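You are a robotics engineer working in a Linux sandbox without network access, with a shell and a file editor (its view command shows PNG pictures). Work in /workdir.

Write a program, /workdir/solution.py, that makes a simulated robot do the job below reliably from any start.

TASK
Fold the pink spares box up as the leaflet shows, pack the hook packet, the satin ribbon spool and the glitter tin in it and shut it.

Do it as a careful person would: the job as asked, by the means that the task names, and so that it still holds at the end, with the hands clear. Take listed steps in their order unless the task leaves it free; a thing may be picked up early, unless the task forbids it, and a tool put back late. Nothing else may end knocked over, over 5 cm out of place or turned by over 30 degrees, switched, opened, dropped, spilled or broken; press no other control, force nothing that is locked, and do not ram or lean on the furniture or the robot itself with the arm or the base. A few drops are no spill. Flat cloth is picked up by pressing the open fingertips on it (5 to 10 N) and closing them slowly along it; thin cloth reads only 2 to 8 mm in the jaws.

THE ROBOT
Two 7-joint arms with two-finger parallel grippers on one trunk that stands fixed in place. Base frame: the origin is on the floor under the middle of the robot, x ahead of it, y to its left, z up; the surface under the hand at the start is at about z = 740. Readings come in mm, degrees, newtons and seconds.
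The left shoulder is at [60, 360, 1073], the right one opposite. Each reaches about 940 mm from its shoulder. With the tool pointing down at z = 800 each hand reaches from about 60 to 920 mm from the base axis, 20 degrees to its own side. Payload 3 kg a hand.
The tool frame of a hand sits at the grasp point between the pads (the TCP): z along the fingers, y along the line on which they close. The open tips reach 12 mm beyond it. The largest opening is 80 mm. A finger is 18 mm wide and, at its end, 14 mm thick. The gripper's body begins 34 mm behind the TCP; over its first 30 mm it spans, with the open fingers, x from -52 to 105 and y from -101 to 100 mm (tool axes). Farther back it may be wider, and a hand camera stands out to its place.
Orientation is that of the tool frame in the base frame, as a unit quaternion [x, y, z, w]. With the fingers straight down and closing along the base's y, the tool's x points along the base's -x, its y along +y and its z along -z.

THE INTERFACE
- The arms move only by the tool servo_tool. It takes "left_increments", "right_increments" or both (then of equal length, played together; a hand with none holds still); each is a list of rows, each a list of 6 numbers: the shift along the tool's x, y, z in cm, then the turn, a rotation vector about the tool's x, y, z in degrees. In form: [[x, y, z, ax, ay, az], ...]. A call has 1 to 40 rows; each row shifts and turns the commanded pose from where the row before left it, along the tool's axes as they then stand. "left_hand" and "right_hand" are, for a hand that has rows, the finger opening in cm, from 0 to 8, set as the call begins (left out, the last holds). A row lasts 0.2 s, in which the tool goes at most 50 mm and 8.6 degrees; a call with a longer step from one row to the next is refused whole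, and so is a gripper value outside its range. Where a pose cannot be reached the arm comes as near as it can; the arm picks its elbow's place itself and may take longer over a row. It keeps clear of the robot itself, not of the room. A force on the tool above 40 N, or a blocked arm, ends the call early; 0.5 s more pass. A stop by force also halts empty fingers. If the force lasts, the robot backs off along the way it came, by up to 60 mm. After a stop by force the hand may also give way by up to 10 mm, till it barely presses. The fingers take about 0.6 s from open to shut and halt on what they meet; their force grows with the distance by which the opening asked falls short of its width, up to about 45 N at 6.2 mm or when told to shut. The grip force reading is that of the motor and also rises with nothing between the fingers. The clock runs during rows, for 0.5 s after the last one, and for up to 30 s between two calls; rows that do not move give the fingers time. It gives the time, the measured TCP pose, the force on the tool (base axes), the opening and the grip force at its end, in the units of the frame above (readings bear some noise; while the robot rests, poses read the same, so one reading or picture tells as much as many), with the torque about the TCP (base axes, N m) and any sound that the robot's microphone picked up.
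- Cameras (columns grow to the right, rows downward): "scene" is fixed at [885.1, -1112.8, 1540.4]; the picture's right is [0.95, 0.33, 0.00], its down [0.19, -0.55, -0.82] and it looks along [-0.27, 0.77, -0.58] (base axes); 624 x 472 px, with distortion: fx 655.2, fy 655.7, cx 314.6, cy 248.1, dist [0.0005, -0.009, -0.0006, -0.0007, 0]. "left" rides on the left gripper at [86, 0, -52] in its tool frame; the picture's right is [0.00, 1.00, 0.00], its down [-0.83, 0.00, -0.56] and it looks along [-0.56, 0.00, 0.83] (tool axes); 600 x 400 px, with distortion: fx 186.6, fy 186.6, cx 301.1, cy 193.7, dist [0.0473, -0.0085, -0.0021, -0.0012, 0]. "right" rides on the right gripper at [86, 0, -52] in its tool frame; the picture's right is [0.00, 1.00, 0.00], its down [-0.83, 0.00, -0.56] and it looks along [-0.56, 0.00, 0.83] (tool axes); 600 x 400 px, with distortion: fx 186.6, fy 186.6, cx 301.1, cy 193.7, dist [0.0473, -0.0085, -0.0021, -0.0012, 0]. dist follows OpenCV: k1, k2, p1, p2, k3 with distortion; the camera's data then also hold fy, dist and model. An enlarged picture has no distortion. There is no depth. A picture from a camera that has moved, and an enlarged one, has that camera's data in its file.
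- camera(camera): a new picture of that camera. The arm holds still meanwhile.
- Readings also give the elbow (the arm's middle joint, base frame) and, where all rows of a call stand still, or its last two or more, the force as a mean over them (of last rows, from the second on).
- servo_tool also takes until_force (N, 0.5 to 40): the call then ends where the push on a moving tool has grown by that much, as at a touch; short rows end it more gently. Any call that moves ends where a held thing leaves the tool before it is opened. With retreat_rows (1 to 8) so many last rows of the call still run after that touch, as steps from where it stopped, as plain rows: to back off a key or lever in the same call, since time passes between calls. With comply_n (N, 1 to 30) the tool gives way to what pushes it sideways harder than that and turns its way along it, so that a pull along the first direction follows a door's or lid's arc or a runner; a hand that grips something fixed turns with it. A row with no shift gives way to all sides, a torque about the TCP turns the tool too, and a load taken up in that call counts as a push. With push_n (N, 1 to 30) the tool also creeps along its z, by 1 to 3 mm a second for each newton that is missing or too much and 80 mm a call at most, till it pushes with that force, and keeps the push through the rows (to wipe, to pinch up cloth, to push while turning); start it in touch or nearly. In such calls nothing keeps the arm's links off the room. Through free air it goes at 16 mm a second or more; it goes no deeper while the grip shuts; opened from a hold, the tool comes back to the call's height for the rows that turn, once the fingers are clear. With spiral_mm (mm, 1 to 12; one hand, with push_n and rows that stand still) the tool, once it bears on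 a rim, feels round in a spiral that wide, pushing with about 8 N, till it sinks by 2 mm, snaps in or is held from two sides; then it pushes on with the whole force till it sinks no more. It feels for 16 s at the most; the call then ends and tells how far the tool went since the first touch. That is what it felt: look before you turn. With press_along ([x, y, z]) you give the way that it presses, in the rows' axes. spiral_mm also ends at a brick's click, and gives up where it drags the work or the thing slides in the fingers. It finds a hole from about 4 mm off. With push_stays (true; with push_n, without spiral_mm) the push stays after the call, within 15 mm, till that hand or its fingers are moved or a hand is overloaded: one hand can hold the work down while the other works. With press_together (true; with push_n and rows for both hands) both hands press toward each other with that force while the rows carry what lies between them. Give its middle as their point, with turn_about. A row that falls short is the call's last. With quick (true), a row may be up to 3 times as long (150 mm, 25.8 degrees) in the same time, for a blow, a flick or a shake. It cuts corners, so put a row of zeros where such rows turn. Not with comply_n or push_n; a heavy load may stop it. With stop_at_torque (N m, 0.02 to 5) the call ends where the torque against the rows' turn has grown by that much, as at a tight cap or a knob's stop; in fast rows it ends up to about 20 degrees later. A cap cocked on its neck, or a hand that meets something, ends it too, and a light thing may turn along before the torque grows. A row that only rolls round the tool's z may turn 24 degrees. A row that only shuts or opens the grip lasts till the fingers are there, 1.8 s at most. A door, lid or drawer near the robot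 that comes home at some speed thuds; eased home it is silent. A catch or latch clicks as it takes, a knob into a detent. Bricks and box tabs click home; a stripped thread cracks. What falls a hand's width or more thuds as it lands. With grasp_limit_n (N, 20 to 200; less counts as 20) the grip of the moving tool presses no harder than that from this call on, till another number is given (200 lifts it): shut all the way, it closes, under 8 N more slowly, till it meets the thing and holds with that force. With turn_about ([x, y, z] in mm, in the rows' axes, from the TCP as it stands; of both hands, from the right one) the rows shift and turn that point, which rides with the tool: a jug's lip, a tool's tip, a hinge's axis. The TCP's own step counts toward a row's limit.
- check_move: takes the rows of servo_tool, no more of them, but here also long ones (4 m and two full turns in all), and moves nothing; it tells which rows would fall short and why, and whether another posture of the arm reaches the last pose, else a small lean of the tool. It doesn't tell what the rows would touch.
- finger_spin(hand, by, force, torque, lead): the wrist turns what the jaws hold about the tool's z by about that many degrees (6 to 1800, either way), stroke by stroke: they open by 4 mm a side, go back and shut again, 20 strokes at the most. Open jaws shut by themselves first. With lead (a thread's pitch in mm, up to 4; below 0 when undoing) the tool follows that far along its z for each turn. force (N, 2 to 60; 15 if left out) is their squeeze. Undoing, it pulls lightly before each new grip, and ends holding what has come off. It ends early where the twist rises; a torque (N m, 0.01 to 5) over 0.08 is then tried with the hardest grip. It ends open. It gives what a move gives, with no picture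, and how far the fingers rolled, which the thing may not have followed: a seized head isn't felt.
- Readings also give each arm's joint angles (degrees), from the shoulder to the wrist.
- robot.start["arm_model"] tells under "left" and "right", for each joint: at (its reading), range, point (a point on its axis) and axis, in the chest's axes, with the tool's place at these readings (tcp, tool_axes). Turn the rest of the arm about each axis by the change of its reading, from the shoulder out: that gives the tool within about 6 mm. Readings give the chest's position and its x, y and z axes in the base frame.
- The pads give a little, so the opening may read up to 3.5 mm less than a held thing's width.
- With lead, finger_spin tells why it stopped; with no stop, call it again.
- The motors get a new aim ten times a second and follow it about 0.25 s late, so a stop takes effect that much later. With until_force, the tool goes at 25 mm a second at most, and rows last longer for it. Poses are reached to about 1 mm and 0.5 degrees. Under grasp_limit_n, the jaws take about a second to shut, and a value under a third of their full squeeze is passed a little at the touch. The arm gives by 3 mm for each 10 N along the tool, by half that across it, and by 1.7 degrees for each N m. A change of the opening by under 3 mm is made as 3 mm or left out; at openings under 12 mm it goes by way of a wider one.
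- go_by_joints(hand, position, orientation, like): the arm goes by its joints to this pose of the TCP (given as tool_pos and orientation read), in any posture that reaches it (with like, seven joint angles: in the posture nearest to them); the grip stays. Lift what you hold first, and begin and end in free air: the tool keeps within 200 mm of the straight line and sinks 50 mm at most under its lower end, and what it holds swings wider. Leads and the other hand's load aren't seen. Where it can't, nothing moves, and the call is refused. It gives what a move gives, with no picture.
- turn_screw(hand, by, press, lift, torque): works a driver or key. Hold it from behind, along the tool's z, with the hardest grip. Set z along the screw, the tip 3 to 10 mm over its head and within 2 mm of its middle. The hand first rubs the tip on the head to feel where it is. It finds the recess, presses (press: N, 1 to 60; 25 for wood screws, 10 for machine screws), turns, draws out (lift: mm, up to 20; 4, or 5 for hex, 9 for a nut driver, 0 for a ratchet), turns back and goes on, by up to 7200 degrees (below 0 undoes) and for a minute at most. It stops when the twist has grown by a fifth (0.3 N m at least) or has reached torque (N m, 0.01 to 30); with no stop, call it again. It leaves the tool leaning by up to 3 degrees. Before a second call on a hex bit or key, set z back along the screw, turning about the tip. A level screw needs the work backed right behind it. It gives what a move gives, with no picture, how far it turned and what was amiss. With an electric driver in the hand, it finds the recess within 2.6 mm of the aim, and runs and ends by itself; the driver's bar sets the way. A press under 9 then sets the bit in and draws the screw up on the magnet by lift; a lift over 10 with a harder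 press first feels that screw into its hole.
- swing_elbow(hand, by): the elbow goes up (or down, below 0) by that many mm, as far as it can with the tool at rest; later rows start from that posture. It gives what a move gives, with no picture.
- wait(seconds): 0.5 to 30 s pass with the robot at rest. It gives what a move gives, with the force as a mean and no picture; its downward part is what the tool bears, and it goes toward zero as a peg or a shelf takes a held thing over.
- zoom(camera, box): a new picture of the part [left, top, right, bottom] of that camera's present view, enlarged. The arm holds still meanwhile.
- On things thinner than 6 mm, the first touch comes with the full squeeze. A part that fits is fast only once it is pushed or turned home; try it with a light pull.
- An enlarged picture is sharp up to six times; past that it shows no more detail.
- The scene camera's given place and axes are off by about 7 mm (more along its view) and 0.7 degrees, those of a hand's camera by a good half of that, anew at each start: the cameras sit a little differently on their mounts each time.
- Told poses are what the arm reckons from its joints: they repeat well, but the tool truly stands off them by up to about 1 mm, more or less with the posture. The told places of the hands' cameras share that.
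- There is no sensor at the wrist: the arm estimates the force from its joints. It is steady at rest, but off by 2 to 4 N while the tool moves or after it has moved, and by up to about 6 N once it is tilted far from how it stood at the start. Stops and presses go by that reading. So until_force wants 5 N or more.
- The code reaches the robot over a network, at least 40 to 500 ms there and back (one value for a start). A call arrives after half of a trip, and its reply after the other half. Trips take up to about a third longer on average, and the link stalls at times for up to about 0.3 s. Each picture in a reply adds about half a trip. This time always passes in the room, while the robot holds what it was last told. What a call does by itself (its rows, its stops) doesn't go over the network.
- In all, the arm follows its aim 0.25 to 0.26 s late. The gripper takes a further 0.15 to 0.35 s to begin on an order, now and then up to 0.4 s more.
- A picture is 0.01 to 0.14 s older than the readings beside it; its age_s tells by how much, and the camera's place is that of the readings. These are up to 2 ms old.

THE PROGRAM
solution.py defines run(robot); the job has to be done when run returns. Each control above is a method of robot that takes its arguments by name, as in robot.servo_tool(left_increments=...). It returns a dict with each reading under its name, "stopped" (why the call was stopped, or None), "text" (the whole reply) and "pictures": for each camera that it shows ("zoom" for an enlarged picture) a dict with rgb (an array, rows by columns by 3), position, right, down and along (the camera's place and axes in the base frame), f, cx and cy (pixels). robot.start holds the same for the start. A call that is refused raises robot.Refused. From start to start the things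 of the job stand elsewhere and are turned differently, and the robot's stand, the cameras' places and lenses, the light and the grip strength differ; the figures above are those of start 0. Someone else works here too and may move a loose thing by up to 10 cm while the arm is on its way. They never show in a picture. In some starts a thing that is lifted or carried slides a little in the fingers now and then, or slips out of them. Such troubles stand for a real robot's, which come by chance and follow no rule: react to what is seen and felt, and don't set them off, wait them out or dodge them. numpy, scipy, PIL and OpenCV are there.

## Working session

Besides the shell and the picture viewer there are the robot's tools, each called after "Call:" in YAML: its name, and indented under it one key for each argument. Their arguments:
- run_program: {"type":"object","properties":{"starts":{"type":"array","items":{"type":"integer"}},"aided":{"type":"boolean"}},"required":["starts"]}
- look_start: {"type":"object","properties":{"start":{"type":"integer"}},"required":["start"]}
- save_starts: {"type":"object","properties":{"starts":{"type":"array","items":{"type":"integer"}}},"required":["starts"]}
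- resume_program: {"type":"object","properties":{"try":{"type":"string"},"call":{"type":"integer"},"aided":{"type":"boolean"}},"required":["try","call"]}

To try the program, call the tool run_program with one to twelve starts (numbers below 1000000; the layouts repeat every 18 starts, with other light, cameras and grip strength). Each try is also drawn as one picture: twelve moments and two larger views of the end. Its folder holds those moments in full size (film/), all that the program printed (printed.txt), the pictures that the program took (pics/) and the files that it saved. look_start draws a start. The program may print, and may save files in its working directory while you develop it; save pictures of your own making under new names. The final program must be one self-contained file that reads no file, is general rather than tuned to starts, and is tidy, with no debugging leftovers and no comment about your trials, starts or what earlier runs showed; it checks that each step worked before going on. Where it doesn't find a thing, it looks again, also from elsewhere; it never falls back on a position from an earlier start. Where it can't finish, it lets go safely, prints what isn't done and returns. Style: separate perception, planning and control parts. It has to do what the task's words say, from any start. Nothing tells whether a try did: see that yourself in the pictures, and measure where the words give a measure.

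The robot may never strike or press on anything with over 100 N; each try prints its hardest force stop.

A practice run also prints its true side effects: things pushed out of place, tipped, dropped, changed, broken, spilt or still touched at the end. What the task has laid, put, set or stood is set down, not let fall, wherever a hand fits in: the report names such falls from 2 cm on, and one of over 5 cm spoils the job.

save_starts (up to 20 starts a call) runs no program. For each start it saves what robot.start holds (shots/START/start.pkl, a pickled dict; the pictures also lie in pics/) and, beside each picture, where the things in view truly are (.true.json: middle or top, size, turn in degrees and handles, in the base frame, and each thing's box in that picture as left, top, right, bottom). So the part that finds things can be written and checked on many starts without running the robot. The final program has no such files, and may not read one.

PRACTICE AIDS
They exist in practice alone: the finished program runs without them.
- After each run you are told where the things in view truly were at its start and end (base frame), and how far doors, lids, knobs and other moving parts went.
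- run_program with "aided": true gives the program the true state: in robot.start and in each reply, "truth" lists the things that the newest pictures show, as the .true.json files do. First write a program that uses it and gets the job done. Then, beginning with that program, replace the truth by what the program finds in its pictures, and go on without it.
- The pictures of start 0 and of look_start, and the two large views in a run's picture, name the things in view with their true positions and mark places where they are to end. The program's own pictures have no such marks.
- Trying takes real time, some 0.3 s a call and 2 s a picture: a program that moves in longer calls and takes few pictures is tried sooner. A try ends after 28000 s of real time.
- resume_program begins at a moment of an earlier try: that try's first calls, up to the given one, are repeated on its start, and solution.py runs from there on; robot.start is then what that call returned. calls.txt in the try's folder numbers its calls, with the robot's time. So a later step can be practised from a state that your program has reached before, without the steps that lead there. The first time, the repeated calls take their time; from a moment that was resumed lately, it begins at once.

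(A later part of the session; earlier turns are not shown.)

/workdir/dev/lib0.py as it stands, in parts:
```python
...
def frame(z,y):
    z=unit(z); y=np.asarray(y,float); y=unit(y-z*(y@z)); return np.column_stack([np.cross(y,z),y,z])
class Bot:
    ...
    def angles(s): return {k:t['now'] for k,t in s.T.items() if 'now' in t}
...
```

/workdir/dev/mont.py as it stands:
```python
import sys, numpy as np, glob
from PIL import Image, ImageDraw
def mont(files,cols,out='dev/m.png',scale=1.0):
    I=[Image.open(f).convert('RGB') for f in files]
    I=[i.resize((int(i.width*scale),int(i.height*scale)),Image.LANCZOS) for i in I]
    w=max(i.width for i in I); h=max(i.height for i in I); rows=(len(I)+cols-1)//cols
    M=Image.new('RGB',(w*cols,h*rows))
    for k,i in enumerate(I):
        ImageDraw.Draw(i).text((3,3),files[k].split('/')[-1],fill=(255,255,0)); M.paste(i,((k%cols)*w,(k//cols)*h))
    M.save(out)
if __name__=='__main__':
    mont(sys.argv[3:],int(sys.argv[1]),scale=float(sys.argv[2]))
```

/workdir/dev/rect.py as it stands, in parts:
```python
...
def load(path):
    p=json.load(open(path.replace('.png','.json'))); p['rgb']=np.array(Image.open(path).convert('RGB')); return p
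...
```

Call:
run_program:
  starts: [0]
  aided: true

```text
start 0: the program ran to its end; ended at 34 s after 13 calls; force stops 0; side effects: none; picture: runs/017_start0/film.png
truly, at the start (base frame, mm): pink spares box middle [589.0, -237.0, 741.0], turned 27.0 degrees; hook packet middle [780.0, -160.0, 749.0], turned -41.0 degrees; pink spares box inside top [588.0, -236.0, 743.0], turned 27.0 degrees; satin ribbon spool middle [588.0, 87.0, 749.0], turned -36.0 degrees; glitter tin middle [691.0, -58.0, 749.0], turned -53.0 degrees; box leaflet middle [763.0, 119.0, 873.0], turned -43.0 degrees; pink spares box left side middle [489.0, -288.0, 741.0], turned to -0.0 degrees (shut 90.0, open 0.0); pink spares box left front ear middle [530.0, -370.0, 741.0], turned to -0.0 degrees (shut 90.0, open 0.0); pink spares box right lid wing middle [597.0, -29.0, 741.0], turned to 0.0 degrees (shut 90.0, open 0.0); pink spares box lid flap middle [471.0, -4.0, 741.0], turned to 0.0 degrees (shut 90.0, open 0.0); pink spares box left back ear middle [448.0, -206.0, 741.0], turned to 0.0 degrees (shut 90.0, open 0.0); pink spares box front wall middle [630.0, -320.0, 741.0], turned to -0.0 degrees (shut 90.0, open 0.0); pink spares box wall top middle [643.0, -346.0, 741.0], turned to -0.0 degrees (shut 90.0, open 0.0); pink spares box back wall middle [547.0, -155.0, 741.0], turned to -0.0 degrees (shut 90.0, open 0.0); pink spares box lid middle [508.0, -77.0, 741.0], turned to -0.0 degrees (shut 90.0, open 0.0); pink spares box inner wall middle [656.0, -371.0, 741.0], turned to -0.0 degrees (shut 90.0, open 0.0)
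truly, at the end (base frame, mm): pink spares box middle [589.0, -237.0, 741.0], turned 27.0 degrees; hook packet middle [780.0, -160.0, 749.0], turned -41.0 degrees; pink spares box inside top [588.0, -236.0, 743.0], turned 27.0 degrees; satin ribbon spool middle [588.0, 87.0, 749.0], turned -36.0 degrees; glitter tin middle [691.0, -58.0, 749.0], turned -53.0 degrees; pink spares box left front ear middle [530.0, -370.0, 741.0], turned to -0.0 degrees (shut 90.0, open 0.0); pink spares box front wall middle [630.0, -320.0, 741.0], turned to -0.0 degrees (shut 90.0, open 0.0); pink spares box left side middle [489.0, -288.0, 741.0], turned to -0.0 degrees (shut 90.0, open 0.0); pink spares box wall top middle [643.0, -346.0, 741.0], turned to -0.0 degrees (shut 90.0, open 0.0); pink spares box inner wall middle [656.0, -371.0, 741.0], turned to -0.0 degrees (shut 90.0, open 0.0); pink spares box left back ear middle [448.0, -206.0, 741.0], turned to 0.0 degrees (shut 90.0, open 0.0); pink spares box back wall middle [547.0, -155.0, 741.0], turned to -0.0 degrees (shut 90.0, open 0.0); orange reel cap middle [700.0, -439.0, 749.0], turned 45.0 degrees; pink spares box right front ear middle [731.0, -270.0, 741.0], turned to -0.0 degrees (shut 90.0, open 0.0); pink spares box right side middle [689.0, -187.0, 741.0], turned to -0.0 degrees (shut 90.0, open 0.0); teal bobbin middle [742.0, -396.0, 746.0], turned 45.0 degrees
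truly, parts that move: pink spares box left side turns from 90 (shut) to 0 (open) degrees: -0 at the start, -0 to -0 on the way, -0 at the end; pink spares box left front ear turns from 90 (shut) to 0 (open) degrees: -0 at the start, -0 to -0 on the way, -0 at the end; pink spares box right lid wing turns from 90 (shut) to 0 (open) degrees: 0 at the start, 0 to 0 on the way, 0 at the end; pink spares box lid flap turns from 90 (shut) to 0 (open) degrees: 0 at the start, 0 to 0 on the way, 0 at the end; pink spares box left back ear turns from 90 (shut) to 0 (open) degrees: 0 at the start, 0 to 0 on the way, 0 at the end; pink spares box front wall turns from 90 (shut) to 0 (open) degrees: -0 at the start, -0 to -0 on the way, -0 at the end; pink spares box wall top turns from 90 (shut) to 0 (open) degrees: -0 at the start, -0 to -0 on the way, -0 at the end; pink spares box back wall turns from 90 (shut) to 0 (open) degrees: -0 at the start, -0 to -0 on the way, -0 at the end
want [ 42.8   6.5 -30.  136.4   5.3  38.1 108.9] 2.810811304285465e-10
gbj t 3.3 [ 39.9   6.4 -27.  136.4   4.8  38.1 109.2] fkerr [-0.2  0.3  0.1]
[-0.1  0.1 -0.6]
 servo t 5.0 [ 28.8  20.3 -14.1 122.2  47.4  41.1  78.5] fkerr [-0.  -0.2 -0.3]
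   minnorm [ 29.4  20.4 -14.8 122.1  47.4  41.3  78.5] [-0.1  0.4  0.1]
 servo t 6.5 [ 39.6   6.3 -26.7 136.6   5.   37.7 108.8] fkerr [-0.6  0.5 -0.5]
   minnorm [ 40.3   6.4 -27.4 136.4   4.7  38.  109.3] [ 0.3  0.1 -0.1]
want [ -13.4   23.8   24.8  115.9  -14.3   43.3 -109.9] 4.5492383573692925e-10
gbj t 12.6 [ -13.1   23.7   24.6  116.   -14.3   43.  -110.1] fkerr [0.3 0.2 0.3]
[-0.3  0.1 -0.6]
 servo t 14.1 [ -19.7   41.6   36.   102.1    2.6   38.5 -123.8] fkerr [ 0.5 -0.4 -0. ]
   minnorm [ -19.8   41.6   36.   102.2    2.9   38.5 -124.2] [-0.2  0.9  0.2]
 servo t 15.7 [ -13.    23.6   24.4  116.1  -14.    42.9 -110.2] fkerr [-0.  -0.1 -0.2]
   minnorm [ -12.8   23.6   24.2  115.9  -13.9   43.2 -110.1] [-0.2 -0.2  0. ]
want [ 28.3  -0.2   0.  148.2  -0.   32.   28.3] 1.0300998413026013e-10
gbj t 19.9 [ 18.5   0.    9.8 148.1   0.3  32.1  28. ] fkerr [-0.4  0.3 -0.7]
[ 0.2 -0.3 -0.1]
 servo t 21.4 [ 11.6  16.   19.8 135.2  44.8  23.2 -10.4] fkerr [-0.1 -1.  -1. ]
   minnorm [ 11.9  15.8  19.6 135.3  45.1  23.1 -10.7] [0.2 0.7 0.1]
 servo t 23.7 [ 20.1  -0.1   8.2 148.2   0.1  31.6  28.5] fkerr [ 0.4 -0.5 -0.1]
   minnorm [ 20.3  -0.2   8.  148.2   0.   32.   28.3] [0.6 0.9 0.2]
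still t 29.2 [ 20.1  -0.3   8.2 148.5   0.1  31.5  28.3] fkerr [-0.1  0.2 -0.2]

short t 29.2 [ 20.1  -0.3   8.2 148.5   0.1  31.5  28.3] fkerr [-0.1  0.2 -0.2]
dict_keys(['position', 'right', 'down', 'along', 'f', 'cx', 'cy', 'fy', 'dist', 'model', 'age_s', 'rgb'])
```

```bash
cd /workdir
python3 dev/mont.py 2 1 runs/017_start0/pics/*zoom.png runs/017_start0/pics/01*_right.png; cat runs/017_start0/pics/01*_right.json
```

```text
{"position": [364.2, -148.9, 951.3], "right": [0.0039, 1.0, 0.0024], "down": [0.8244, -0.0046, 0.566], "along": [0.566, -0.0002, -0.8244], "f": 186.6, "cx": 301.1, "cy": 193.7, "fy": 186.6, "dist": [0.0473, -0.0085, -0.0021, -0.0012, 0], "model": "radial", "age_s": 0.074}
```

View /workdir/dev/m.png

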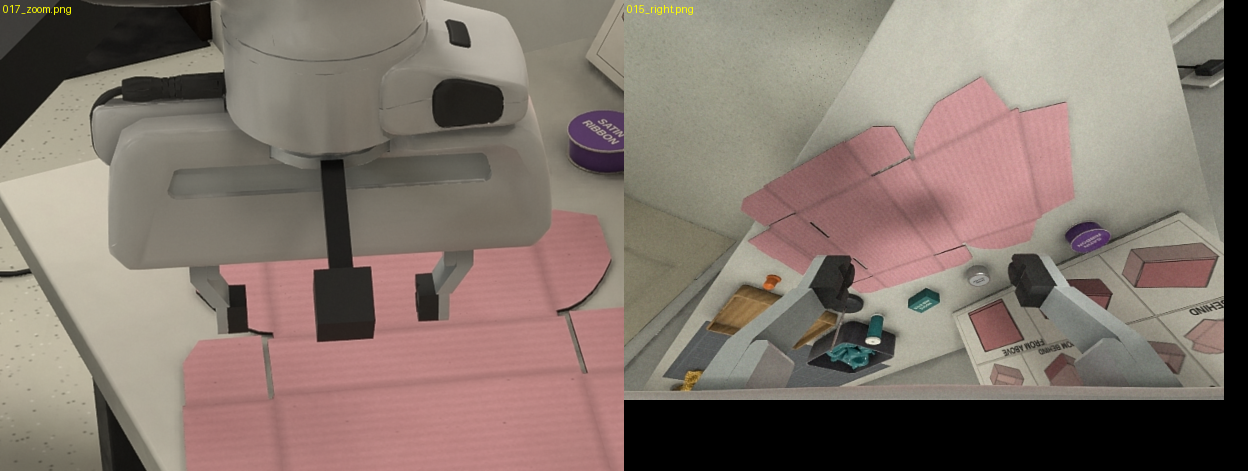

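```bash
mkdir -p /workdir/src; cd /workdir/src; cat > a_geom.py <<'E'
"""Folds the pink mailer box, packs three things in it and shuts it (units: mm, degrees, N)."""
import itertools
from collections import namedtuple

import cv2
import numpy as np
from scipy.spatial.transform import Rotation

# ======================================================================== geometry

X, Y, Z = np.eye(3)
HANDS = ('left', 'right')
TABLE_Z = 740.0
TIP = 12.2        # fingertips beyond the TCP
FINGER = 14.0     # thickness of a fingertip
HALF_PAD = 9.0    # half the width of a fingertip


def vec(*v):
    return np.array(v, float)


def unit(v):
    return np.asarray(v, float) / np.linalg.norm(v)


def rot(axis, degrees):
    return Rotation.from_rotvec(unit(axis) * np.radians(degrees)).as_matrix()


def heading(degrees):
    return rot(Z, degrees) @ X


def pointing_down(closing):
    """Tool orientation with the fingers straight down and closing along a level direction."""
    return np.column_stack([np.cross(closing, -Z), closing, -Z])


def leaned(R, toward, degrees):
    """The orientation R with the wrist tipped toward a level direction."""
    return rot(np.cross(Z, toward), degrees) @ R


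def other(hand):
    return 'right' if hand == 'left' else 'left'


def between(a, b, step, turn):
    """Poses from a (left out) to b, no more than step and turn apart."""
    rv = Rotation.from_matrix(a[1].T @ b[1]).as_rotvec()
    n = max(1, int(np.ceil(max(np.linalg.norm(b[0] - a[0]) / step, np.degrees(np.linalg.norm(rv)) / turn) - 1e-6)))
    return [(a[0] + (b[0] - a[0]) * k / n, a[1] @ Rotation.from_rotvec(rv * k / n).as_matrix())
            for k in range(1, n + 1)]


class Unfinished(Exception):
    """The job cannot go on."""


# ======================================================================== the box
# Box frame: origin on the table under the middle of the base, y toward the lid.

CARD = 3.0
Panel = namedtuple('Panel', 'parent hinge out outline')


def _panels():
    def both(half):
        return half + [(-x, y) for x, y in reversed(half)]

    ear = [(88.5, 63.2), (135, 63.2), (135, 103), (125, 122), (88.5, 122)]
    wing = [(82, 123), (98, 129), (110, 140), (119, 155), (124.5, 172), (124.5, 217), (82, 233)]
    table = [('base', None, (0, 0), (0, 1), both([(86.5, -66.5), (86.5, 66.5)])),
             ('front', 'base', (0, -66.5), (0, -1), both([(86, -66.5), (86, -118)])),
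             ('top', 'front', (0, -118), (0, -1), both([(82, -118), (82, -125)])),
             ('inner', 'top', (0, -125), (0, -1), both([(82, -125), (81, -172)])),
             ('back', 'base', (0, 66.5), (0, 1), both([(86, 66.5), (86, 118)])),
             ('lid', 'back', (0, 118), (0, 1), both([(82, 118), (82, 241)])),
             ('flap', 'lid', (0, 241), (0, 1), both([(77, 241), (65.5, 283)]))]
    for s, tag in ((1, '+'), (-1, '-')):
        table += [('side' + tag, 'base', (s * 86.5, 0), (s, 0),
                   [(s * 86.5, -63.2), (s * 137, -63.2), (s * 137, 63.2), (s * 86.5, 63.2)]),
                  ('front ear' + tag, 'side' + tag, (s * 112, -63.2), (0, -1), [(s * x, -y) for x, y in ear]),
                  ('back ear' + tag, 'side' + tag, (s * 112, 63.2), (0, 1), [(s * x, y) for x, y in ear]),
                  ('wing' + tag, 'lid', (s * 82, 195), (s, 0), [(s * x, y) for x, y in wing])]
    return {name: Panel(parent, vec(*hinge, CARD / 2), vec(*out, 0), np.array([(x, y, CARD / 2) for x, y in outline]))
            for name, parent, hinge, out, outline in table}


PANELS = _panels()


def panel_frames(angles):
    """For each panel the motion (R, t) that takes it from the flat blank to where these crease angles put it."""
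    frames = {'base': (np.eye(3), np.zeros(3))}
    for name, panel in PANELS.items():
        if panel.parent:
            R, t = frames[panel.parent]
            axis = np.cross(panel.out, Z)
            fold = cv2.Rodrigues(axis * np.radians(angles.get(name, 0.0)))[0]
            frames[name] = (R @ fold, t + R @ (panel.hinge - fold @ panel.hinge))
    return frames


def distance_to_card(points, angles):
    """Distance from points in the box frame to the nearest panel."""
    nearest = np.full(points.shape[:-1], np.inf)
    for name, (R, t) in panel_frames(angles).items():
        outline = PANELS[name].outline
        flat = (points - t) @ R
        gap = np.maximum(np.maximum(outline.min(0) - flat, flat - outline.max(0)), 0)
        nearest = np.minimum(nearest, np.linalg.norm(gap, axis=-1) - CARD / 2)
    return nearest


class Box:
    """Where the box stands and how far its creases are folded."""

    def __init__(self, x, y, yaw, angles=None, z=TABLE_Z):
        self.origin, self.yaw, self.angles = vec(x, y, z), yaw, dict(angles or {})
        self.R = rot(Z, yaw)

    def to_world(self, points):
        return points @ self.R.T + self.origin

    def from_world(self, points):
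        return (points - self.origin) @ self.R

    def place(self, pose):
        return self.to_world(pose[0]), self.R @ pose[1]


# ======================================================================== the arms

def _hand_balls():
    """Balls (x, y, z, radius in the tool frame) that fill the hand and the link that carries it."""
    balls = [(0, y, 66, 20) for y in range(-81, 82, 18)] + [(0, y, 100, 27) for y in range(-75, 76, 25)]
    balls += [(-39, y, h, 14) for y in (-22, 0, 22) for h in (70, 86)]
    balls += [(96, 0, 77, 19), (70, 0, 90, 8), (48, 0, 100, 8), (0, -62, 163, 28), (0, 80, 140, 20)]
    balls += [(0, 0, h, 46) for h in (160, 195, 230, 265)]
    return np.array([(x, y, TIP - h, r) for x, y, h, r in balls], float)


HAND_BALLS = _hand_balls()
HAND_RADII = HAND_BALLS[:, 3]
ARM_RADII = np.concatenate([HAND_RADII, [55] * 3, [58] * 5, [72, 68, 68, 68]])


class Arm:
    """Kinematics and bulk of one arm. The methods work on stacks of postures."""

    def __init__(self, start, hand):
        model = start['arm_model'][hand]
        chest, at = np.array(start['chest axes'], float).T, np.array(start['chest position'], float)
        self.side = 1 if hand == 'left' else -1
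        self.zero = np.array(model['at'], float)
        self.low, self.high = np.array(model['range'], float).T
        self.axes = np.array([unit(chest @ a) for a in model['axis']])
        self.points = np.array(model['point'], float) @ chest.T + at
        self.tcp, self.tool = chest @ model['tcp'] + at, chest @ np.array(model['tool_axes'], float).T
        self.cross = np.array([np.cross(np.eye(3), a) for a in self.axes])
        self.shoulder = self.points[0]

    def forward(self, q):
        """TCP, tool axes, and a point and the axis of each joint."""
        turn = np.radians(q - self.zero)[:, :, None, None]
        turns = np.eye(3) + np.sin(turn) * self.cross + (1 - np.cos(turn)) * (self.cross @ self.cross)
        R, t = np.tile(np.eye(3), (len(q), 1, 1)), np.zeros((len(q), 3))
        points, axes = [], []
        for i in range(7):
            points.append(R @ self.points[i] + t)
            axes.append(R @ self.axes[i])
            R = R @ turns[:, i]
            t = points[-1] - R @ self.points[i]
        return R @ self.tcp + t, R @ self.tool, np.stack(points, 1), np.stack(axes, 1)

    def inverse(self, p, R, q, steps, swivel=None):
        """Postures near q that reach the poses, and by how much they miss them."""
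        for step in range(steps):
            tcp, tool, points, axes = self.forward(q)
            error = np.concatenate([(p - tcp) / 300, Rotation.from_matrix(R @ tool.transpose(0, 2, 1)).as_rotvec()], 1)
            Jt = np.concatenate([np.cross(axes, tcp[:, None] - points) / 300, axes], 2)
            J = Jt.transpose(0, 2, 1)
            dq = np.zeros(q.shape + (1,))
            if swivel is not None and step < steps - 4:
                dq[:, 2, 0] = 0.6 * np.radians(swivel - q[:, 2])
            dq = (dq + Jt @ np.linalg.solve(J @ Jt + 1e-3 * np.eye(6), error[..., None] - J @ dq))[..., 0]
            dq *= np.minimum(1, 0.5 / (np.abs(dq).max(1, keepdims=True) + 1e-9))
            q = np.clip(q + np.degrees(dq), self.low, self.high)
        return q, 300 * np.linalg.norm(error, axis=1)

    def postures(self, p, R, swivel):
        """Elbow-up postures for the poses, with the last joint as near to the middle of its range as can be."""
        q = np.tile(vec(0, 20, 0, 120, 0, 45, 0), (len(p), 1))
        q[:, 0] = -np.degrees(np.arctan2(p[:, 1] - self.shoulder[1], p[:, 0] - self.shoulder[0]))
        tool = self.forward(q)[1]
        roll = np.degrees(np.arctan2((R[:, :, 0] * tool[:, :, 1]).sum(1), (R[:, :, 0] * tool[:, :, 0]).sum(1)))
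        middle = (self.low[6] + self.high[6]) / 2
        q[:, 6] = np.clip((-roll - middle + 180) % 360 - 180 + middle, self.low[6], self.high[6])
        return self.inverse(p, R, q, 22, swivel)

    def margin(self, q):
        """Degrees left to the nearest joint limit or to a stretched elbow."""
        return np.minimum(np.minimum(q - self.low, self.high - q).min(-1), q[..., 3] - 32)

    def balls(self, q):
        """Centres of the balls of ARM_RADII."""
        tcp, tool, points, axes = self.forward(q)
        elbow, wrist = points[:, 3], points[:, 4]
        links = [wrist + k * axes[:, 5] for k in (-35, 0, 35)]
        links += [wrist - k * axes[:, 4] * np.sign(((wrist - elbow) * axes[:, 4]).sum(1))[:, None]
                  for k in (60, 120, 180, 240, 300)]
        links += [elbow] + [self.shoulder + k * (points[:, 2] - self.shoulder) for k in (0.2, 0.5, 0.8)]
        hand = tcp[:, None] + HAND_BALLS[:, :3] @ tool.transpose(0, 2, 1)
        return np.concatenate([hand, np.stack(links, 1)], 1)


def gap_between(a, b):
    """Least gap between each of the arm sweeps a and each of the arm stands b (stacks of ball centres)."""
    radii = (np.tile(ARM_RADII, a.shape[1])[:, None] + ARM_RADII).astype(np.float32)
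    b = b.astype(np.float32)
    bb = (b ** 2).sum(-1)[:, None]
    gaps = []
    for sweep in a.reshape(len(a), -1, 3).astype(np.float32):
        square = (sweep ** 2).sum(-1)[:, None] + bb - 2 * sweep @ b.transpose(0, 2, 1)
        gaps.append((np.sqrt(np.maximum(square, 0)) - radii).min((1, 2)))
    return np.array(gaps)
E
cd /workdir; cat > dev/t1.py <<'E'
import sys,pickle,time; sys.path.insert(0,'/workdir/src')
exec(open('/workdir/src/a_geom.py').read())
np.set_printoptions(precision=1,suppress=True,linewidth=200)
s=pickle.load(open('shots/0/start.pkl','rb'))
for h in HANDS:
    A=Arm(s,h); yaws=np.arange(0,360,30)
    R=np.array([pointing_down(heading(a)) for a in yaws]); p=np.tile(vec(600,-100,800),(len(R),1))
    t=time.time(); q,e=A.postures(p,R,np.zeros(len(R))); print(time.time()-t); print(np.column_stack([yaws,q,e,A.margin(q)]))
print(A.balls(q[:1])[0][-16:])
E
python3 dev/t1.py
```

```text
0.012385368347167969
[[   0.    40.4   48.5   -0.    86.5   -0.    45.   -49.6    0.    50.5]
 [  30.    40.4   48.5   -0.    86.5   -0.    45.   -19.6    0.    50.5]
 [  60.    40.4   48.5    0.    86.5   -0.    45.    10.4    0.    50.5]
 [  90.    40.4   48.5    0.    86.5   -0.    45.    40.4    0.    50.5]
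 [ 120.    40.4   48.5    0.    86.5   -0.    45.    70.4    0.    48.6]
 [ 150.    40.4   48.5   -0.    86.5   -0.    45.   100.4    0.    18.6]
 [ 180.    50.    49.3  -11.6   86.2   12.3   45.7  119.    27.2    0. ]
 [ 210.    40.4   48.6   -0.    86.4   -0.    45.  -199.6    0.     9.4]
 [ 240.    40.4   48.6    0.    86.4   -0.    45.  -169.6    0.    39.4]
 [ 270.    40.4   48.6    0.    86.4   -0.    45.  -139.6    0.    50.4]
 [ 300.    40.4   48.5    0.    86.5   -0.    45.  -109.6    0.    50.5]
 [ 330.    40.4   48.5   -0.    86.5   -0.    45.   -79.6    0.    50.5]]
0.009031295776367188
[[   0.    26.6   33.1   -0.9  115.7    0.9   31.2  115.1    0.     3.9]
 [  30.    25.7   33.1   -0.   115.7    0.    31.2   85.7    0.    33.3]
 [  60.    25.2   33.1    0.5  115.7   -0.5   31.2   56.1    0.    58.3]
 [  90.    24.7   33.1    1.   115.7   -1.    31.2   26.4    0.    58.3]
 [ 120.    24.4   33.1    1.2  115.7   -1.3   31.2   -3.4    0.    58.3]
 [ 150.    23.7   33.1    2.   115.7   -2.1   31.3  -32.9    0.    58.3]
 [ 180.    84.8   65.6  -66.6  108.7   70.4   63.3  119.   726.3    0. ]
 [ 210.    25.7   33.1    0.1  115.7   -0.1   31.2  -94.2    0.    58.3]
 [ 240.    25.2   33.1    0.5  115.7   -0.5   31.2 -123.9    0.    58.3]
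 [ 270.    24.7   33.1    1.   115.7   -1.    31.2 -153.6    0.    55.4]
 [ 300.    24.4   33.1    1.2  115.7   -1.3   31.2 -183.4    0.    25.6]
 [ 330.    20.2   33.2    5.4  115.6   -5.6   31.4 -209.     9.     0. ]]
[[ 600.  -100.   947.8]
 [ 600.  -100.   982.8]
 [ 600.  -100.  1017.8]
 [ 600.  -100.  1052.8]
 [ 535.1 -169.  1007. ]
 [ 520.3 -137.3 1007. ]
 [ 505.4 -105.6 1007. ]
 [ 492.1 -150.5 1058.3]
 [ 463.9 -163.7 1109.6]
 [ 435.7 -176.9 1160.9]
 [ 407.5 -190.1 1212.1]
 [ 379.3 -203.3 1263.4]
 [ 276.6 -252.9 1292.5]
 [  90.9 -344.6 1125.7]
 [ 137.1 -321.4 1205.2]
 [ 183.4 -298.2 1284.6]]
```

```bash
cd /workdir; python3 - <<'E'
s=open('src/a_geom.py').read()
old=s[s.index("        q[:, 0] = -np.degrees"):s.index("        return self.inverse(p, R, q, 22")]
new='''        q[:, 0] = self.axes[0, 2] * np.degrees(np.arctan2(p[:, 1] - self.shoulder[1], p[:, 0] - self.shoulder[0]))
        _, tool, _, axes = self.forward(q)
        roll = np.degrees(np.arctan2((R[:, :, 0] * tool[:, :, 1]).sum(1), (R[:, :, 0] * tool[:, :, 0]).sum(1)))
        roll *= (axes[:, 6] * tool[:, :, 2]).sum(1)
        middle = (self.low[6] + self.high[6]) / 2
        q[:, 6] = np.clip((roll - middle + 180) % 360 - 180 + middle, self.low[6], self.high[6])
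'''
s=s.replace(old,new).replace("        self.side = 1 if hand == 'left' else -1\n","")
open('src/a_geom.py','w').write(s)
E
python3 dev/t1.py | sed -n '15,27p'
```

```text
[[   0.    25.7   33.1   -0.   115.7   -0.    31.2  115.7    0.     3.3]
 [  30.    25.7   33.1    0.   115.7   -0.    31.2   85.7    0.    33.3]
 [  60.    25.7   33.1    0.   115.7   -0.    31.2   55.7    0.    58.3]
 [  90.    25.7   33.1    0.   115.7   -0.    31.2   25.7    0.    58.3]
 [ 120.    25.7   33.1    0.   115.7   -0.    31.2   -4.3    0.    58.3]
 [ 150.    25.7   33.1   -0.   115.7   -0.    31.2  -34.3    0.    58.3]
 [ 180.    25.7   33.1   -0.   115.7   -0.    31.2  -64.3    0.    58.3]
 [ 210.    25.7   33.1    0.   115.7   -0.    31.2  -94.3    0.    58.3]
 [ 240.    25.7   33.1    0.   115.7   -0.    31.2 -124.3    0.    58.3]
 [ 270.    25.7   33.1    0.   115.7   -0.    31.2 -154.3    0.    54.7]
 [ 300.    25.7   33.1    0.   115.7   -0.    31.2 -184.3    0.    24.7]
 [ 330.    20.4   33.2    5.2  115.6   -5.5   31.4 -209.     9.7    0. ]]
[[ 600.  -100.   947.8]
```

```bash
cd /workdir/src; cat > c_plan.py <<'E'


# ======================================================================== planning: strokes
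# A stroke is a list of legs; a leg is one servo call. All poses are in the box frame.

Key = namedtuple('Key', 'p R angles')                       # a pose, and the creases as they stand by then
Leg = namedtuple('Leg', 'keys opening options', defaults=(None, {}))
Way = namedtuple('Way', 'cost legs')                        # one way of making a stroke

HOVER = 125.0
LIFT_OPENING = 44.0


class Crease:
    """A crease of a panel that lies flat on the table."""

    def __init__(self, name, shift=0.0):
        panel = PANELS[name]
        self.name, self.out, self.along = name, panel.out, np.cross(panel.out, Z)
        self.hinge = panel.hinge + shift * self.along
        self.length = ((panel.outline - panel.hinge) @ panel.out).max()

    def direction(self, angle):
        return self.out * np.cos(np.radians(angle)) + Z * np.sin(np.radians(angle))

    def face(self, angle, radius):
        """The point of the panel's outer face at this radius."""
        return self.hinge + radius * self.direction(angle) - CARD / 2 * self.direction(angle + 90)


def key(point, R, spot, angles):
    """The pose that brings a spot of the hand (tool frame) to a point."""
    return Key(point - R @ spot, R, angles)


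def raised(k, height):
    return Key(k.p + height * Z, k.R, k.angles)


def low_corner(R):
    """Where along the tool's x the fingertips are lowest."""
    return -HALF_PAD * np.sign(R[2, 0]) if abs(R[2, 0]) > 0.02 else 0.0


def hold_ways(places, headings, leans, opening=80.0, height=CARD):
    """Ways to press the blank on the table with both fingertips."""
    ways = []
    for (x, y), angle, lean in itertools.product(places, headings, leans):
        R = pointing_down(heading(angle))
        R = leaned(R, R[:, 0], lean)
        down = key(vec(x, y, height), R, vec(low_corner(R), 0, TIP), None)
        ways.append(Way(abs(lean) / 20, [Leg([raised(down, HOVER), raised(down, 22), raised(down, 8),
                                              raised(down, 2), down], opening)]))
    return ways


def lift_legs(crease, flip, sway, peaks, folded):
    """Strokes in which a rubber pad takes a flat panel up by its edge. Each leaves it standing a little higher."""
    upright = leaned(pointing_down(flip * crease.out), crease.along, sway)

    def at(point, tilt, angle):
        R = leaned(upright, crease.out, tilt)
        return key(point, R, vec(low_corner(R), flip * LIFT_OPENING / 2, TIP), folded(angle))

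    edge, out = crease.face(0, crease.length), crease.out
    legs, rest = [Leg([at(edge + 12 * out + HOVER * Z, 4, 0), at(edge + 8 * out + 22 * Z, 4, 0)], LIFT_OPENING)], 0.0
    for peak in peaks:
        keys = [at(edge + gap * out + height * Z, 4, rest) for gap, height in ((8, 8), (7, 2), (6, 0), (2, 0), (-1, 0),
                                                                               (-3, 0), (-3, 0))]
        depth = crease.face(rest, crease.length)[2]
        for angle in np.arange(rest + 5, peak + 1, 5.0):
            squeeze, tilt = np.interp(angle, (0, 20, 50), (3, 4, 1)), np.interp(angle, (25, 55), (4, 15))
            keys.append(at(crease.face(angle, crease.length - squeeze) - depth * Z, tilt, angle))
        rest = max(0.54 * peak - 6, 0)
        keys.append(at(edge + 6 * out + max(0.35 * peak, 8) * Z, 4, rest))
        legs.append(Leg(keys))
    return legs


def push_keys(crease, flip, sway, angles, folded):
    """The closed fingers push a raised panel over with their flat side."""
    upright = leaned(pointing_down(flip * crease.along), crease.along, sway)
    inward = -np.sign(upright[:, 0] @ crease.out)
    keys = []
    for angle in angles:
        tilt = np.interp(angle, (20, 60, 140, 170), (5, 22, 22, 10))
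        R = leaned(upright, crease.out, tilt)
        depth = np.interp(angle, (15, 50), (9, 13))
        if angle < 90 - tilt:
            point = crease.face(angle, crease.length) + depth * R[:, 2]
        else:
            point = crease.face(angle, crease.length - depth)
        side = -FINGER * np.sign(R[2, 1]) if sway else 0.0
        keys.append(key(point, R, vec(inward * HALF_PAD, side, TIP), folded(angle)))
    return keys


def fold_over_ways(name, angles, shifts, peak, dwell):
    """Ways to lift a flat panel and fold it far over, so that it springs back to about upright."""
    def folded(angle):
        return {**angles, name: angle}

    ways = []
    for shift, lift_flip, push_flip, sway in itertools.product(shifts, (1, -1), (1, -1), (0, 15, -15)):
        crease = Crease(name, shift)
        legs = lift_legs(crease, lift_flip, sway, (20, 55), folded)
        push = push_keys(crease, push_flip, 0.6 * sway, np.linspace(20, peak, 18), folded)
        last = legs[-1].keys[-1]
        start = Key(push[0].p + 14 * crease.out, push[0].R, last.angles)
        turn = Key(last.p + 30 * crease.out + 25 * Z, last.R, last.angles)
        back = push_keys(crease, push_flip, 0.6 * sway, np.linspace(peak, 0.54 * peak - 5, 6)[1:], folded)
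        legs += [Leg([turn, Key(start.p + 25 * Z, start.R, start.angles)]), Leg([start, start, start], 0),
                 Leg(push, options={'dwell': dwell}), Leg(back + [raised(back[-1], 45), raised(back[-1], HOVER - 30)])]
        ways.append(Way(abs(sway) / 10 + abs(shift) / 40, legs))
    return ways


def ear_ways(name, angles, peak=140):
    """Ways to sweep an ear inward round its upright crease with the closed fingers."""
    panel = PANELS[name]
    bundle = np.array([(x * HALF_PAD, y * width, TIP - h) for x in (-1, 1) for y in (-1, 1)
                       for width, h in ((FINGER, 0), (FINGER, 17), (22, 30))])
    contact = vec(np.sign(panel.hinge[0]) * 112, panel.hinge[1] + 38 * panel.out[1], 0)
    sweep = []
    for angle in np.linspace(0, peak, 15):
        state = {**angles, name: angle}
        R, t = panel_frames(state)[name]
        sweep.append((R @ contact + t, R[:, 2], state))
    ways = []
    for yaw, (toward, lean) in itertools.product(range(0, 360, 45), [(0, 0)] + [(a, 18) for a in range(0, 360, 90)]):
        R = pointing_down(heading(yaw))
        if lean and abs(R[:, 0] @ heading(toward)) < 0.9:
            continue
        R = leaned(R, heading(toward), lean)

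        def at(point, normal, state, gap=0.0):
            reach = ((bundle - TIP * Z) @ R.T @ normal).max()
            return key((point - (reach + gap) * normal) * (1, 1, 0) + 27 * Z, R, TIP * Z, state)

        start = at(*sweep[0], 16)
        back = [at(*s) for s in sweep[-3:5:-2]]
        ways.append(Way(lean / 12 + (yaw % 90) / 90,
                        [Leg([raised(start, HOVER), raised(start, 30), start], 0),
                         Leg([at(*s) for s in sweep], options={'dwell': 1}),
                         Leg(back + [raised(back[-1], 45), raised(back[-1], HOVER - 20)])]))
    return ways


def front_wall_ways(angles):
    """Ways to raise the front wall, roll the inner wall over the ears and squeeze its tabs home."""
    def folded(front, roll):
        return {**angles, 'front': front, 'top': roll / 2, 'inner': roll / 2}

    def inner_face(front, roll, radius):
        R, t = panel_frames(folded(front, roll))['inner']
        return R @ vec(0, -125 - radius, 0) + t

    arc = [(inner_face(front, roll, radius), folded(front, roll)) for front, roll, radius in
           ((15, 35, 34), (25, 42, 33), (35, 50, 32), (47, 56, 30), (60, 60, 28), (72, 64, 26), (82, 70, 24))]
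    over = [(vec(0, y, z), folded(88, roll)) for y, z, roll in ((-46, 66, 82), (-44, 56, 100), (-42, 46, 120),
                                                                (-42, 36, 140), (-42, 28, 150))]
    ways = []
    for flip, shift, sway in itertools.product((1, -1), (0, 35, -35), (0, 14, -14)):
        crease = Crease('inner')
        crease.hinge = crease.hinge + 3.5 * Y
        crease.length += 3.5
        legs = lift_legs(crease, flip, sway / 2, (25, 40, 60), lambda angle: folded(angle / 6, angle))
        R = leaned(pointing_down(-flip * Y), X, sway)

        def at(point, depth, state):
            return key(point + shift * X, R, vec(0, -flip * depth, TIP), state)

        rest = folded(5, 22)
        start = at(vec(0, -182, 12), 25 + FINGER, rest)
        legs.append(Leg([raised(legs[-1].keys[-1], 30), raised(start, 35), start]
                        + [at(point, 25 + FINGER, state) for point, state in arc]
                        + [at(point, 25, state) for point, state in over], 50))
        shut = folded(90, 180)
        for opening, y, z in ((38, -63, 26), (24, -63, 22), (0, -63, 22)):
            legs.append(Leg([at(vec(0, y, z), 0, shut)] * 4, opening))
        last = legs[-1].keys[-1]
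        legs += [Leg([last] * 4, 34), Leg([raised(last, 45), raised(last, HOVER)])]
        ways.append(Way(abs(sway) / 10 + abs(shift) / 40, legs))
    return ways


# ======================================================================== planning: arms

Choice = namedtuple('Choice', 'cost hand legs postures')
SWIVELS = (0, 35)


def shortfall(gap, least, wanted):
    """A cost that grows as a gap falls below the wanted one, and forbids it under the least."""
    return np.where(gap < least, 100 + least - gap, 4 * (np.maximum(wanted - gap, 0) / (wanted - least)) ** 2)


class Planner:
    """Chooses among ways, hands and postures those that keep clear of limits, card, room and the other arm."""

    def __init__(self, start):
        self.arms = {hand: Arm(start, hand) for hand in HANDS}
        self.obstacles = np.zeros((0, 4))

    def rate(self, hand, box, ways, states=None):
        """All ways in all elbow swivels: their choices, and the balls that the arm sweeps."""
        arm = self.arms[hand]
        keys = [[k for leg in way.legs for k in leg.keys] for way in ways] * len(SWIVELS)
        p = box.to_world(np.array([[k.p for k in row] for row in keys]))
        R = box.R @ np.array([[k.R for k in row] for row in keys])
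        swivel = np.repeat(SWIVELS, len(ways))
        q, miss = arm.postures(p[:, 0], R[:, 0], swivel)
        path, balls, card, last = [q], [], np.inf, None
        for i in range(p.shape[1]):
            if i:
                big = np.einsum('nij,nij->n', R[:, i], R[:, i - 1]).min() < 2.5
                q, error = arm.inverse(p[:, i], R[:, i], q, 9 if big else 3)
                miss = np.maximum(miss, error)
                path.append(q)
            if last is None or i == p.shape[1] - 1 or np.abs(p[:, i] - last).max() > 12:
                last = p[:, i]
                balls.append(arm.balls(q))
                local = box.from_world(balls[-1][:, :len(HAND_RADII)])
                for angles in states or [keys[0][i].angles]:
                    card = np.minimum(card, (distance_to_card(local, angles) - HAND_RADII).min(1))
        path, balls = np.stack(path, 1), np.stack(balls, 1)
        cost = np.array([way.cost for way in ways] * len(SWIVELS)) + swivel / 50 + 100 * (miss > 1.5)
        cost += shortfall(arm.margin(path).min(1), 3, 18) + shortfall(card, -1, 7)
        cost += shortfall((balls[..., 2] - ARM_RADII).min((1, 2)) - box.origin[2], 21, 30)
        cost += shortfall(self.room_gap(balls), 5, 35)
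        return [Choice(c, hand, ways[i % len(ways)].legs, path[i]) for i, c in enumerate(cost)], balls

    def room_gap(self, balls):
        gap = np.full(len(balls), np.inf)
        for *centre, radius in self.obstacles:
            gap = np.minimum(gap, (np.linalg.norm(balls - centre, axis=-1) - ARM_RADII).min((1, 2)) - radius)
        return gap

    def best(self, hand, box, ways, count, states=None):
        choices, balls = self.rate(hand, box, ways, states)
        order = np.argsort([c.cost for c in choices])[:count]
        return [choices[i] for i in order], balls[order]

    def alone(self, box, ways, hands=HANDS):
        return min((self.best(hand, box, ways, 1)[0][0] for hand in hands), key=lambda c: c.cost)

    def pair(self, box, works, holds, present=None):
        """The best stroke together with the best hold for the other hand. A present hold is kept if it serves."""
        keys = [k for leg in works[0].legs for k in leg.keys]
        states = [k.angles for k in keys[::max(1, len(keys) // 10)]]
        found = []
        for hand in HANDS:
            strokes, sweeps = self.best(hand, box, works, 24)
            grips, stands = self.best(other(hand), box, holds, 40, states)
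            stands = stands[:, -1]
            if present is not None and present.hand != hand:
                grips.append(present._replace(cost=-2.0))
                stands = np.concatenate([stands, self.arms[present.hand].balls(present.postures[-1:])])
            gaps = gap_between(sweeps, stands)
            cost = np.add.outer([c.cost for c in strokes], [c.cost for c in grips]) + 2 * shortfall(gaps, 8, 35)
            i, j = np.unravel_index(cost.argmin(), cost.shape)
            found.append((cost[i, j], strokes[i], grips[j], gaps[i, j]))
        return min(found, key=lambda f: f[0])
E
cd /workdir; cat > dev/t2.py <<'E'
import sys,pickle,time,json
exec(open('/workdir/src/a_geom.py').read()); exec(open('/workdir/src/c_plan.py').read())
np.set_printoptions(precision=0,suppress=True,linewidth=200)
def desc(c):
    ks=[k for l in c.legs for k in l.keys]; k=ks[-3]
    return f"{c.hand[0]} c{c.cost:.1f} p{ks[1].p[:2]} x{np.degrees(np.arctan2(ks[1].R[1,0],ks[1].R[0,0])):.0f}/{np.degrees(np.arctan2(k.R[1,0],k.R[0,0])):.0f} ln{(-ks[1].R[:2,2]*57)}"
def jobs():
    a={}
    for s,t in((1,'+'),(-1,'-')):
        yield 'side'+t,fold_over_ways('side'+t,a,(0,25,-25),133,10),hold_ways([(-s*58,y) for y in(-20,0,20)],(90,270),(0,10,-10,20,-20)); a={**a,'side'+t:78}
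    back=hold_ways([(x,y) for x in(-30,30) for y in(95,150,200)],range(0,360,90),(0,20,-20))
    for t in '-+':
        yield 'front ear'+t,ear_ways('front ear'+t,a),back; a={**a,'front ear'+t:72}
    yield 'front',front_wall_ways(a),hold_ways([(x,y) for x in(-56,56,0) for y in(92,)],(90,270),(0,10,-10))
    a={**a,'front':90,'top':90,'inner':90,'side+':90,'side-':90,'front ear+':90,'front ear-':90}
    for t in '-+':
        yield 'back ear'+t,ear_ways('back ear'+t,a),hold_ways([(x,-63) for x in(-25,0,25)],(0,180),(0,20,-20,35,-35),height=54.5)+hold_ways([(x,200) for x in(-25,0,25)],(0,180),(0,20,-20,35,-35)); a={**a,'back ear'+t:72}
    for s,t in((1,'+'),(-1,'-')):
        yield 'wing'+t,fold_over_ways('wing'+t,a,(0,),172,10),hold_ways([(-s*55,y) for y in(180,)],(90,270),(0,10,-10,20,-20)); a={**a,'wing'+t:90}
    yield 'flap',fold_over_ways('flap',a,(0,30,-30),172,10),hold_ways([(x,135) for x in(-20,0,20)],(0,180),(0,10,-10,20,-20))
if __name__=='__main__':
  J=list(jobs())
  for n in map(int,sys.argv[1:]):
    s=pickle.load(open(f'shots/{n}/start.pkl','rb')); T=[t for t in json.load(open(f'shots/{n}/pics/000_scene.true.json'))['things'] if t['name']=='pink spares box'][0]
    box=Box(*T['centre'][:2],T['yaw']); P=Planner(s); print('start',n)
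    for name,w,h in J:
        t=time.time(); c,a,b,g=P.pair(box,w,h); print(f' {name:10s} {time.time()-t:.1f}s {c:5.1f} gap {g:.0f} |',desc(a),'|',desc(b))
E
python3 dev/t2.py 3 1
```

```text
start 3
 side+      0.9s   1.6 gap 36 | l c0.0 p[124.   0.] x90/0 ln[ 4. -0.] | r c1.6 p[-54. -20.] x180/180 ln[-19.   0.]
 side-      0.9s   1.7 gap 28 | r c0.6 p[-124.  -25.] x-90/180 ln[-4. -0.] | l c0.5 p[51. 20.] x-0/-0 ln[10. -0.]
 front ear- 0.8s   0.0 gap 76 | r c0.0 p[-136. -101.] x90/90 ln[-0. -0.] | l c0.0 p[-30. 200.] x90/90 ln[-0. -0.]
 front ear+ 0.7s   0.0 gap 70 | r c0.0 p[ 136. -101.] x90/90 ln[-0. -0.] | l c0.0 p[-30. 200.] x90/90 ln[-0. -0.]
 front      0.8s   0.9 gap 38 | r c0.9 p[   0. -159.] x180/180 ln[-0. -4.] | l c0.0 p[56. 92.] x180/180 ln[-0. -0.]
 back ear-  0.7s   2.5 gap 56 | l c1.5 p[-126.  105.] x90/90 ln[ 0. 18.] | r c1.0 p[ 25. -59.] x-90/-90 ln[ -0. -19.]
 back ear+  0.7s   1.5 gap 36 | l c1.5 p[126. 105.] x90/90 ln[ 0. 18.] | r c0.0 p[-25. -63.] x-90/-90 ln[-0. -0.]
 wing+      0.4s 107.5 gap 12 | l c0.0 p[111. 195.] x90/0 ln[ 4. -0.] | r c101.4 p[-48. 180.] x180/180 ln[-10.   0.]
 wing-      0.4s 107.7 gap 24 | r c104.0 p[-112.  201.] x-89/180 ln[ -4. -15.] | l c2.4 p[ 51. 180.] x-0/-0 ln[19. -0.]
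 flap       0.8s 221.2 gap 0 | l c2.2 p[ 36. 270.] x1/90 ln[-15.   4.] | r c3.4 p[-20. 139.] x-90/-90 ln[ -0. -19.]
start 1
 side+      1.0s   1.6 gap 35 | l c0.0 p[124.   0.] x90/0 ln[ 4. -0.] | r c1.6 p[-54.  20.] x180/180 ln[-19.   0.]
 side-      1.0s   1.6 gap 35 | r c0.0 p[-124.    0.] x-90/180 ln[-4. -0.] | l c1.6 p[54. 20.] x-0/-0 ln[19. -0.]
 front ear- 0.8s   0.0 gap 55 | r c0.0 p[-136. -101.] x90/90 ln[-0. -0.] | l c0.0 p[ 30. 150.] x90/90 ln[-0. -0.]
 front ear+ 0.7s   0.0 gap 54 | l c0.0 p[ 136. -101.] x90/90 ln[-0. -0.] | r c0.0 p[-30. 200.] x90/90 ln[-0. -0.]
 front      0.9s   0.9 gap 38 | r c0.9 p[   0. -159.] x180/180 ln[-0. -4.] | l c0.0 p[56. 92.] x180/180 ln[-0. -0.]
 back ear-  0.7s   5.8 gap 18 | r c1.5 p[-126.  105.] x-90/-90 ln[ 0. 18.] | l c1.0 p[ 25. -59.] x-90/-90 ln[ -0. -19.]
 back ear+  0.7s   1.8 gap 27 | l c0.0 p[126. 101.] x90/90 ln[-0. -0.] | r c1.0 p[  0. -59.] x-90/-90 ln[ -0. -19.]
 wing+      0.5s   5.3 gap 21 | l c1.5 p[112. 201.] x89/0 ln[  4. -15.] | r c1.6 p[-51. 180.] x180/180 ln[-19.   0.]
 wing-      0.5s 109.5 gap 13 | r c1.5 p[-112.  201.] x-89/180 ln[ -4. -15.] | l c102.5 p[ 51. 180.] x-0/-0 ln[19. -0.]
 flap       0.8s 247.6 gap -14 | r c0.8 p[-30. 270.] x180/90 ln[-0.  4.] | l c3.4 p[ 20. 139.] x-90/-90 ln[ -0. -19.]
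```

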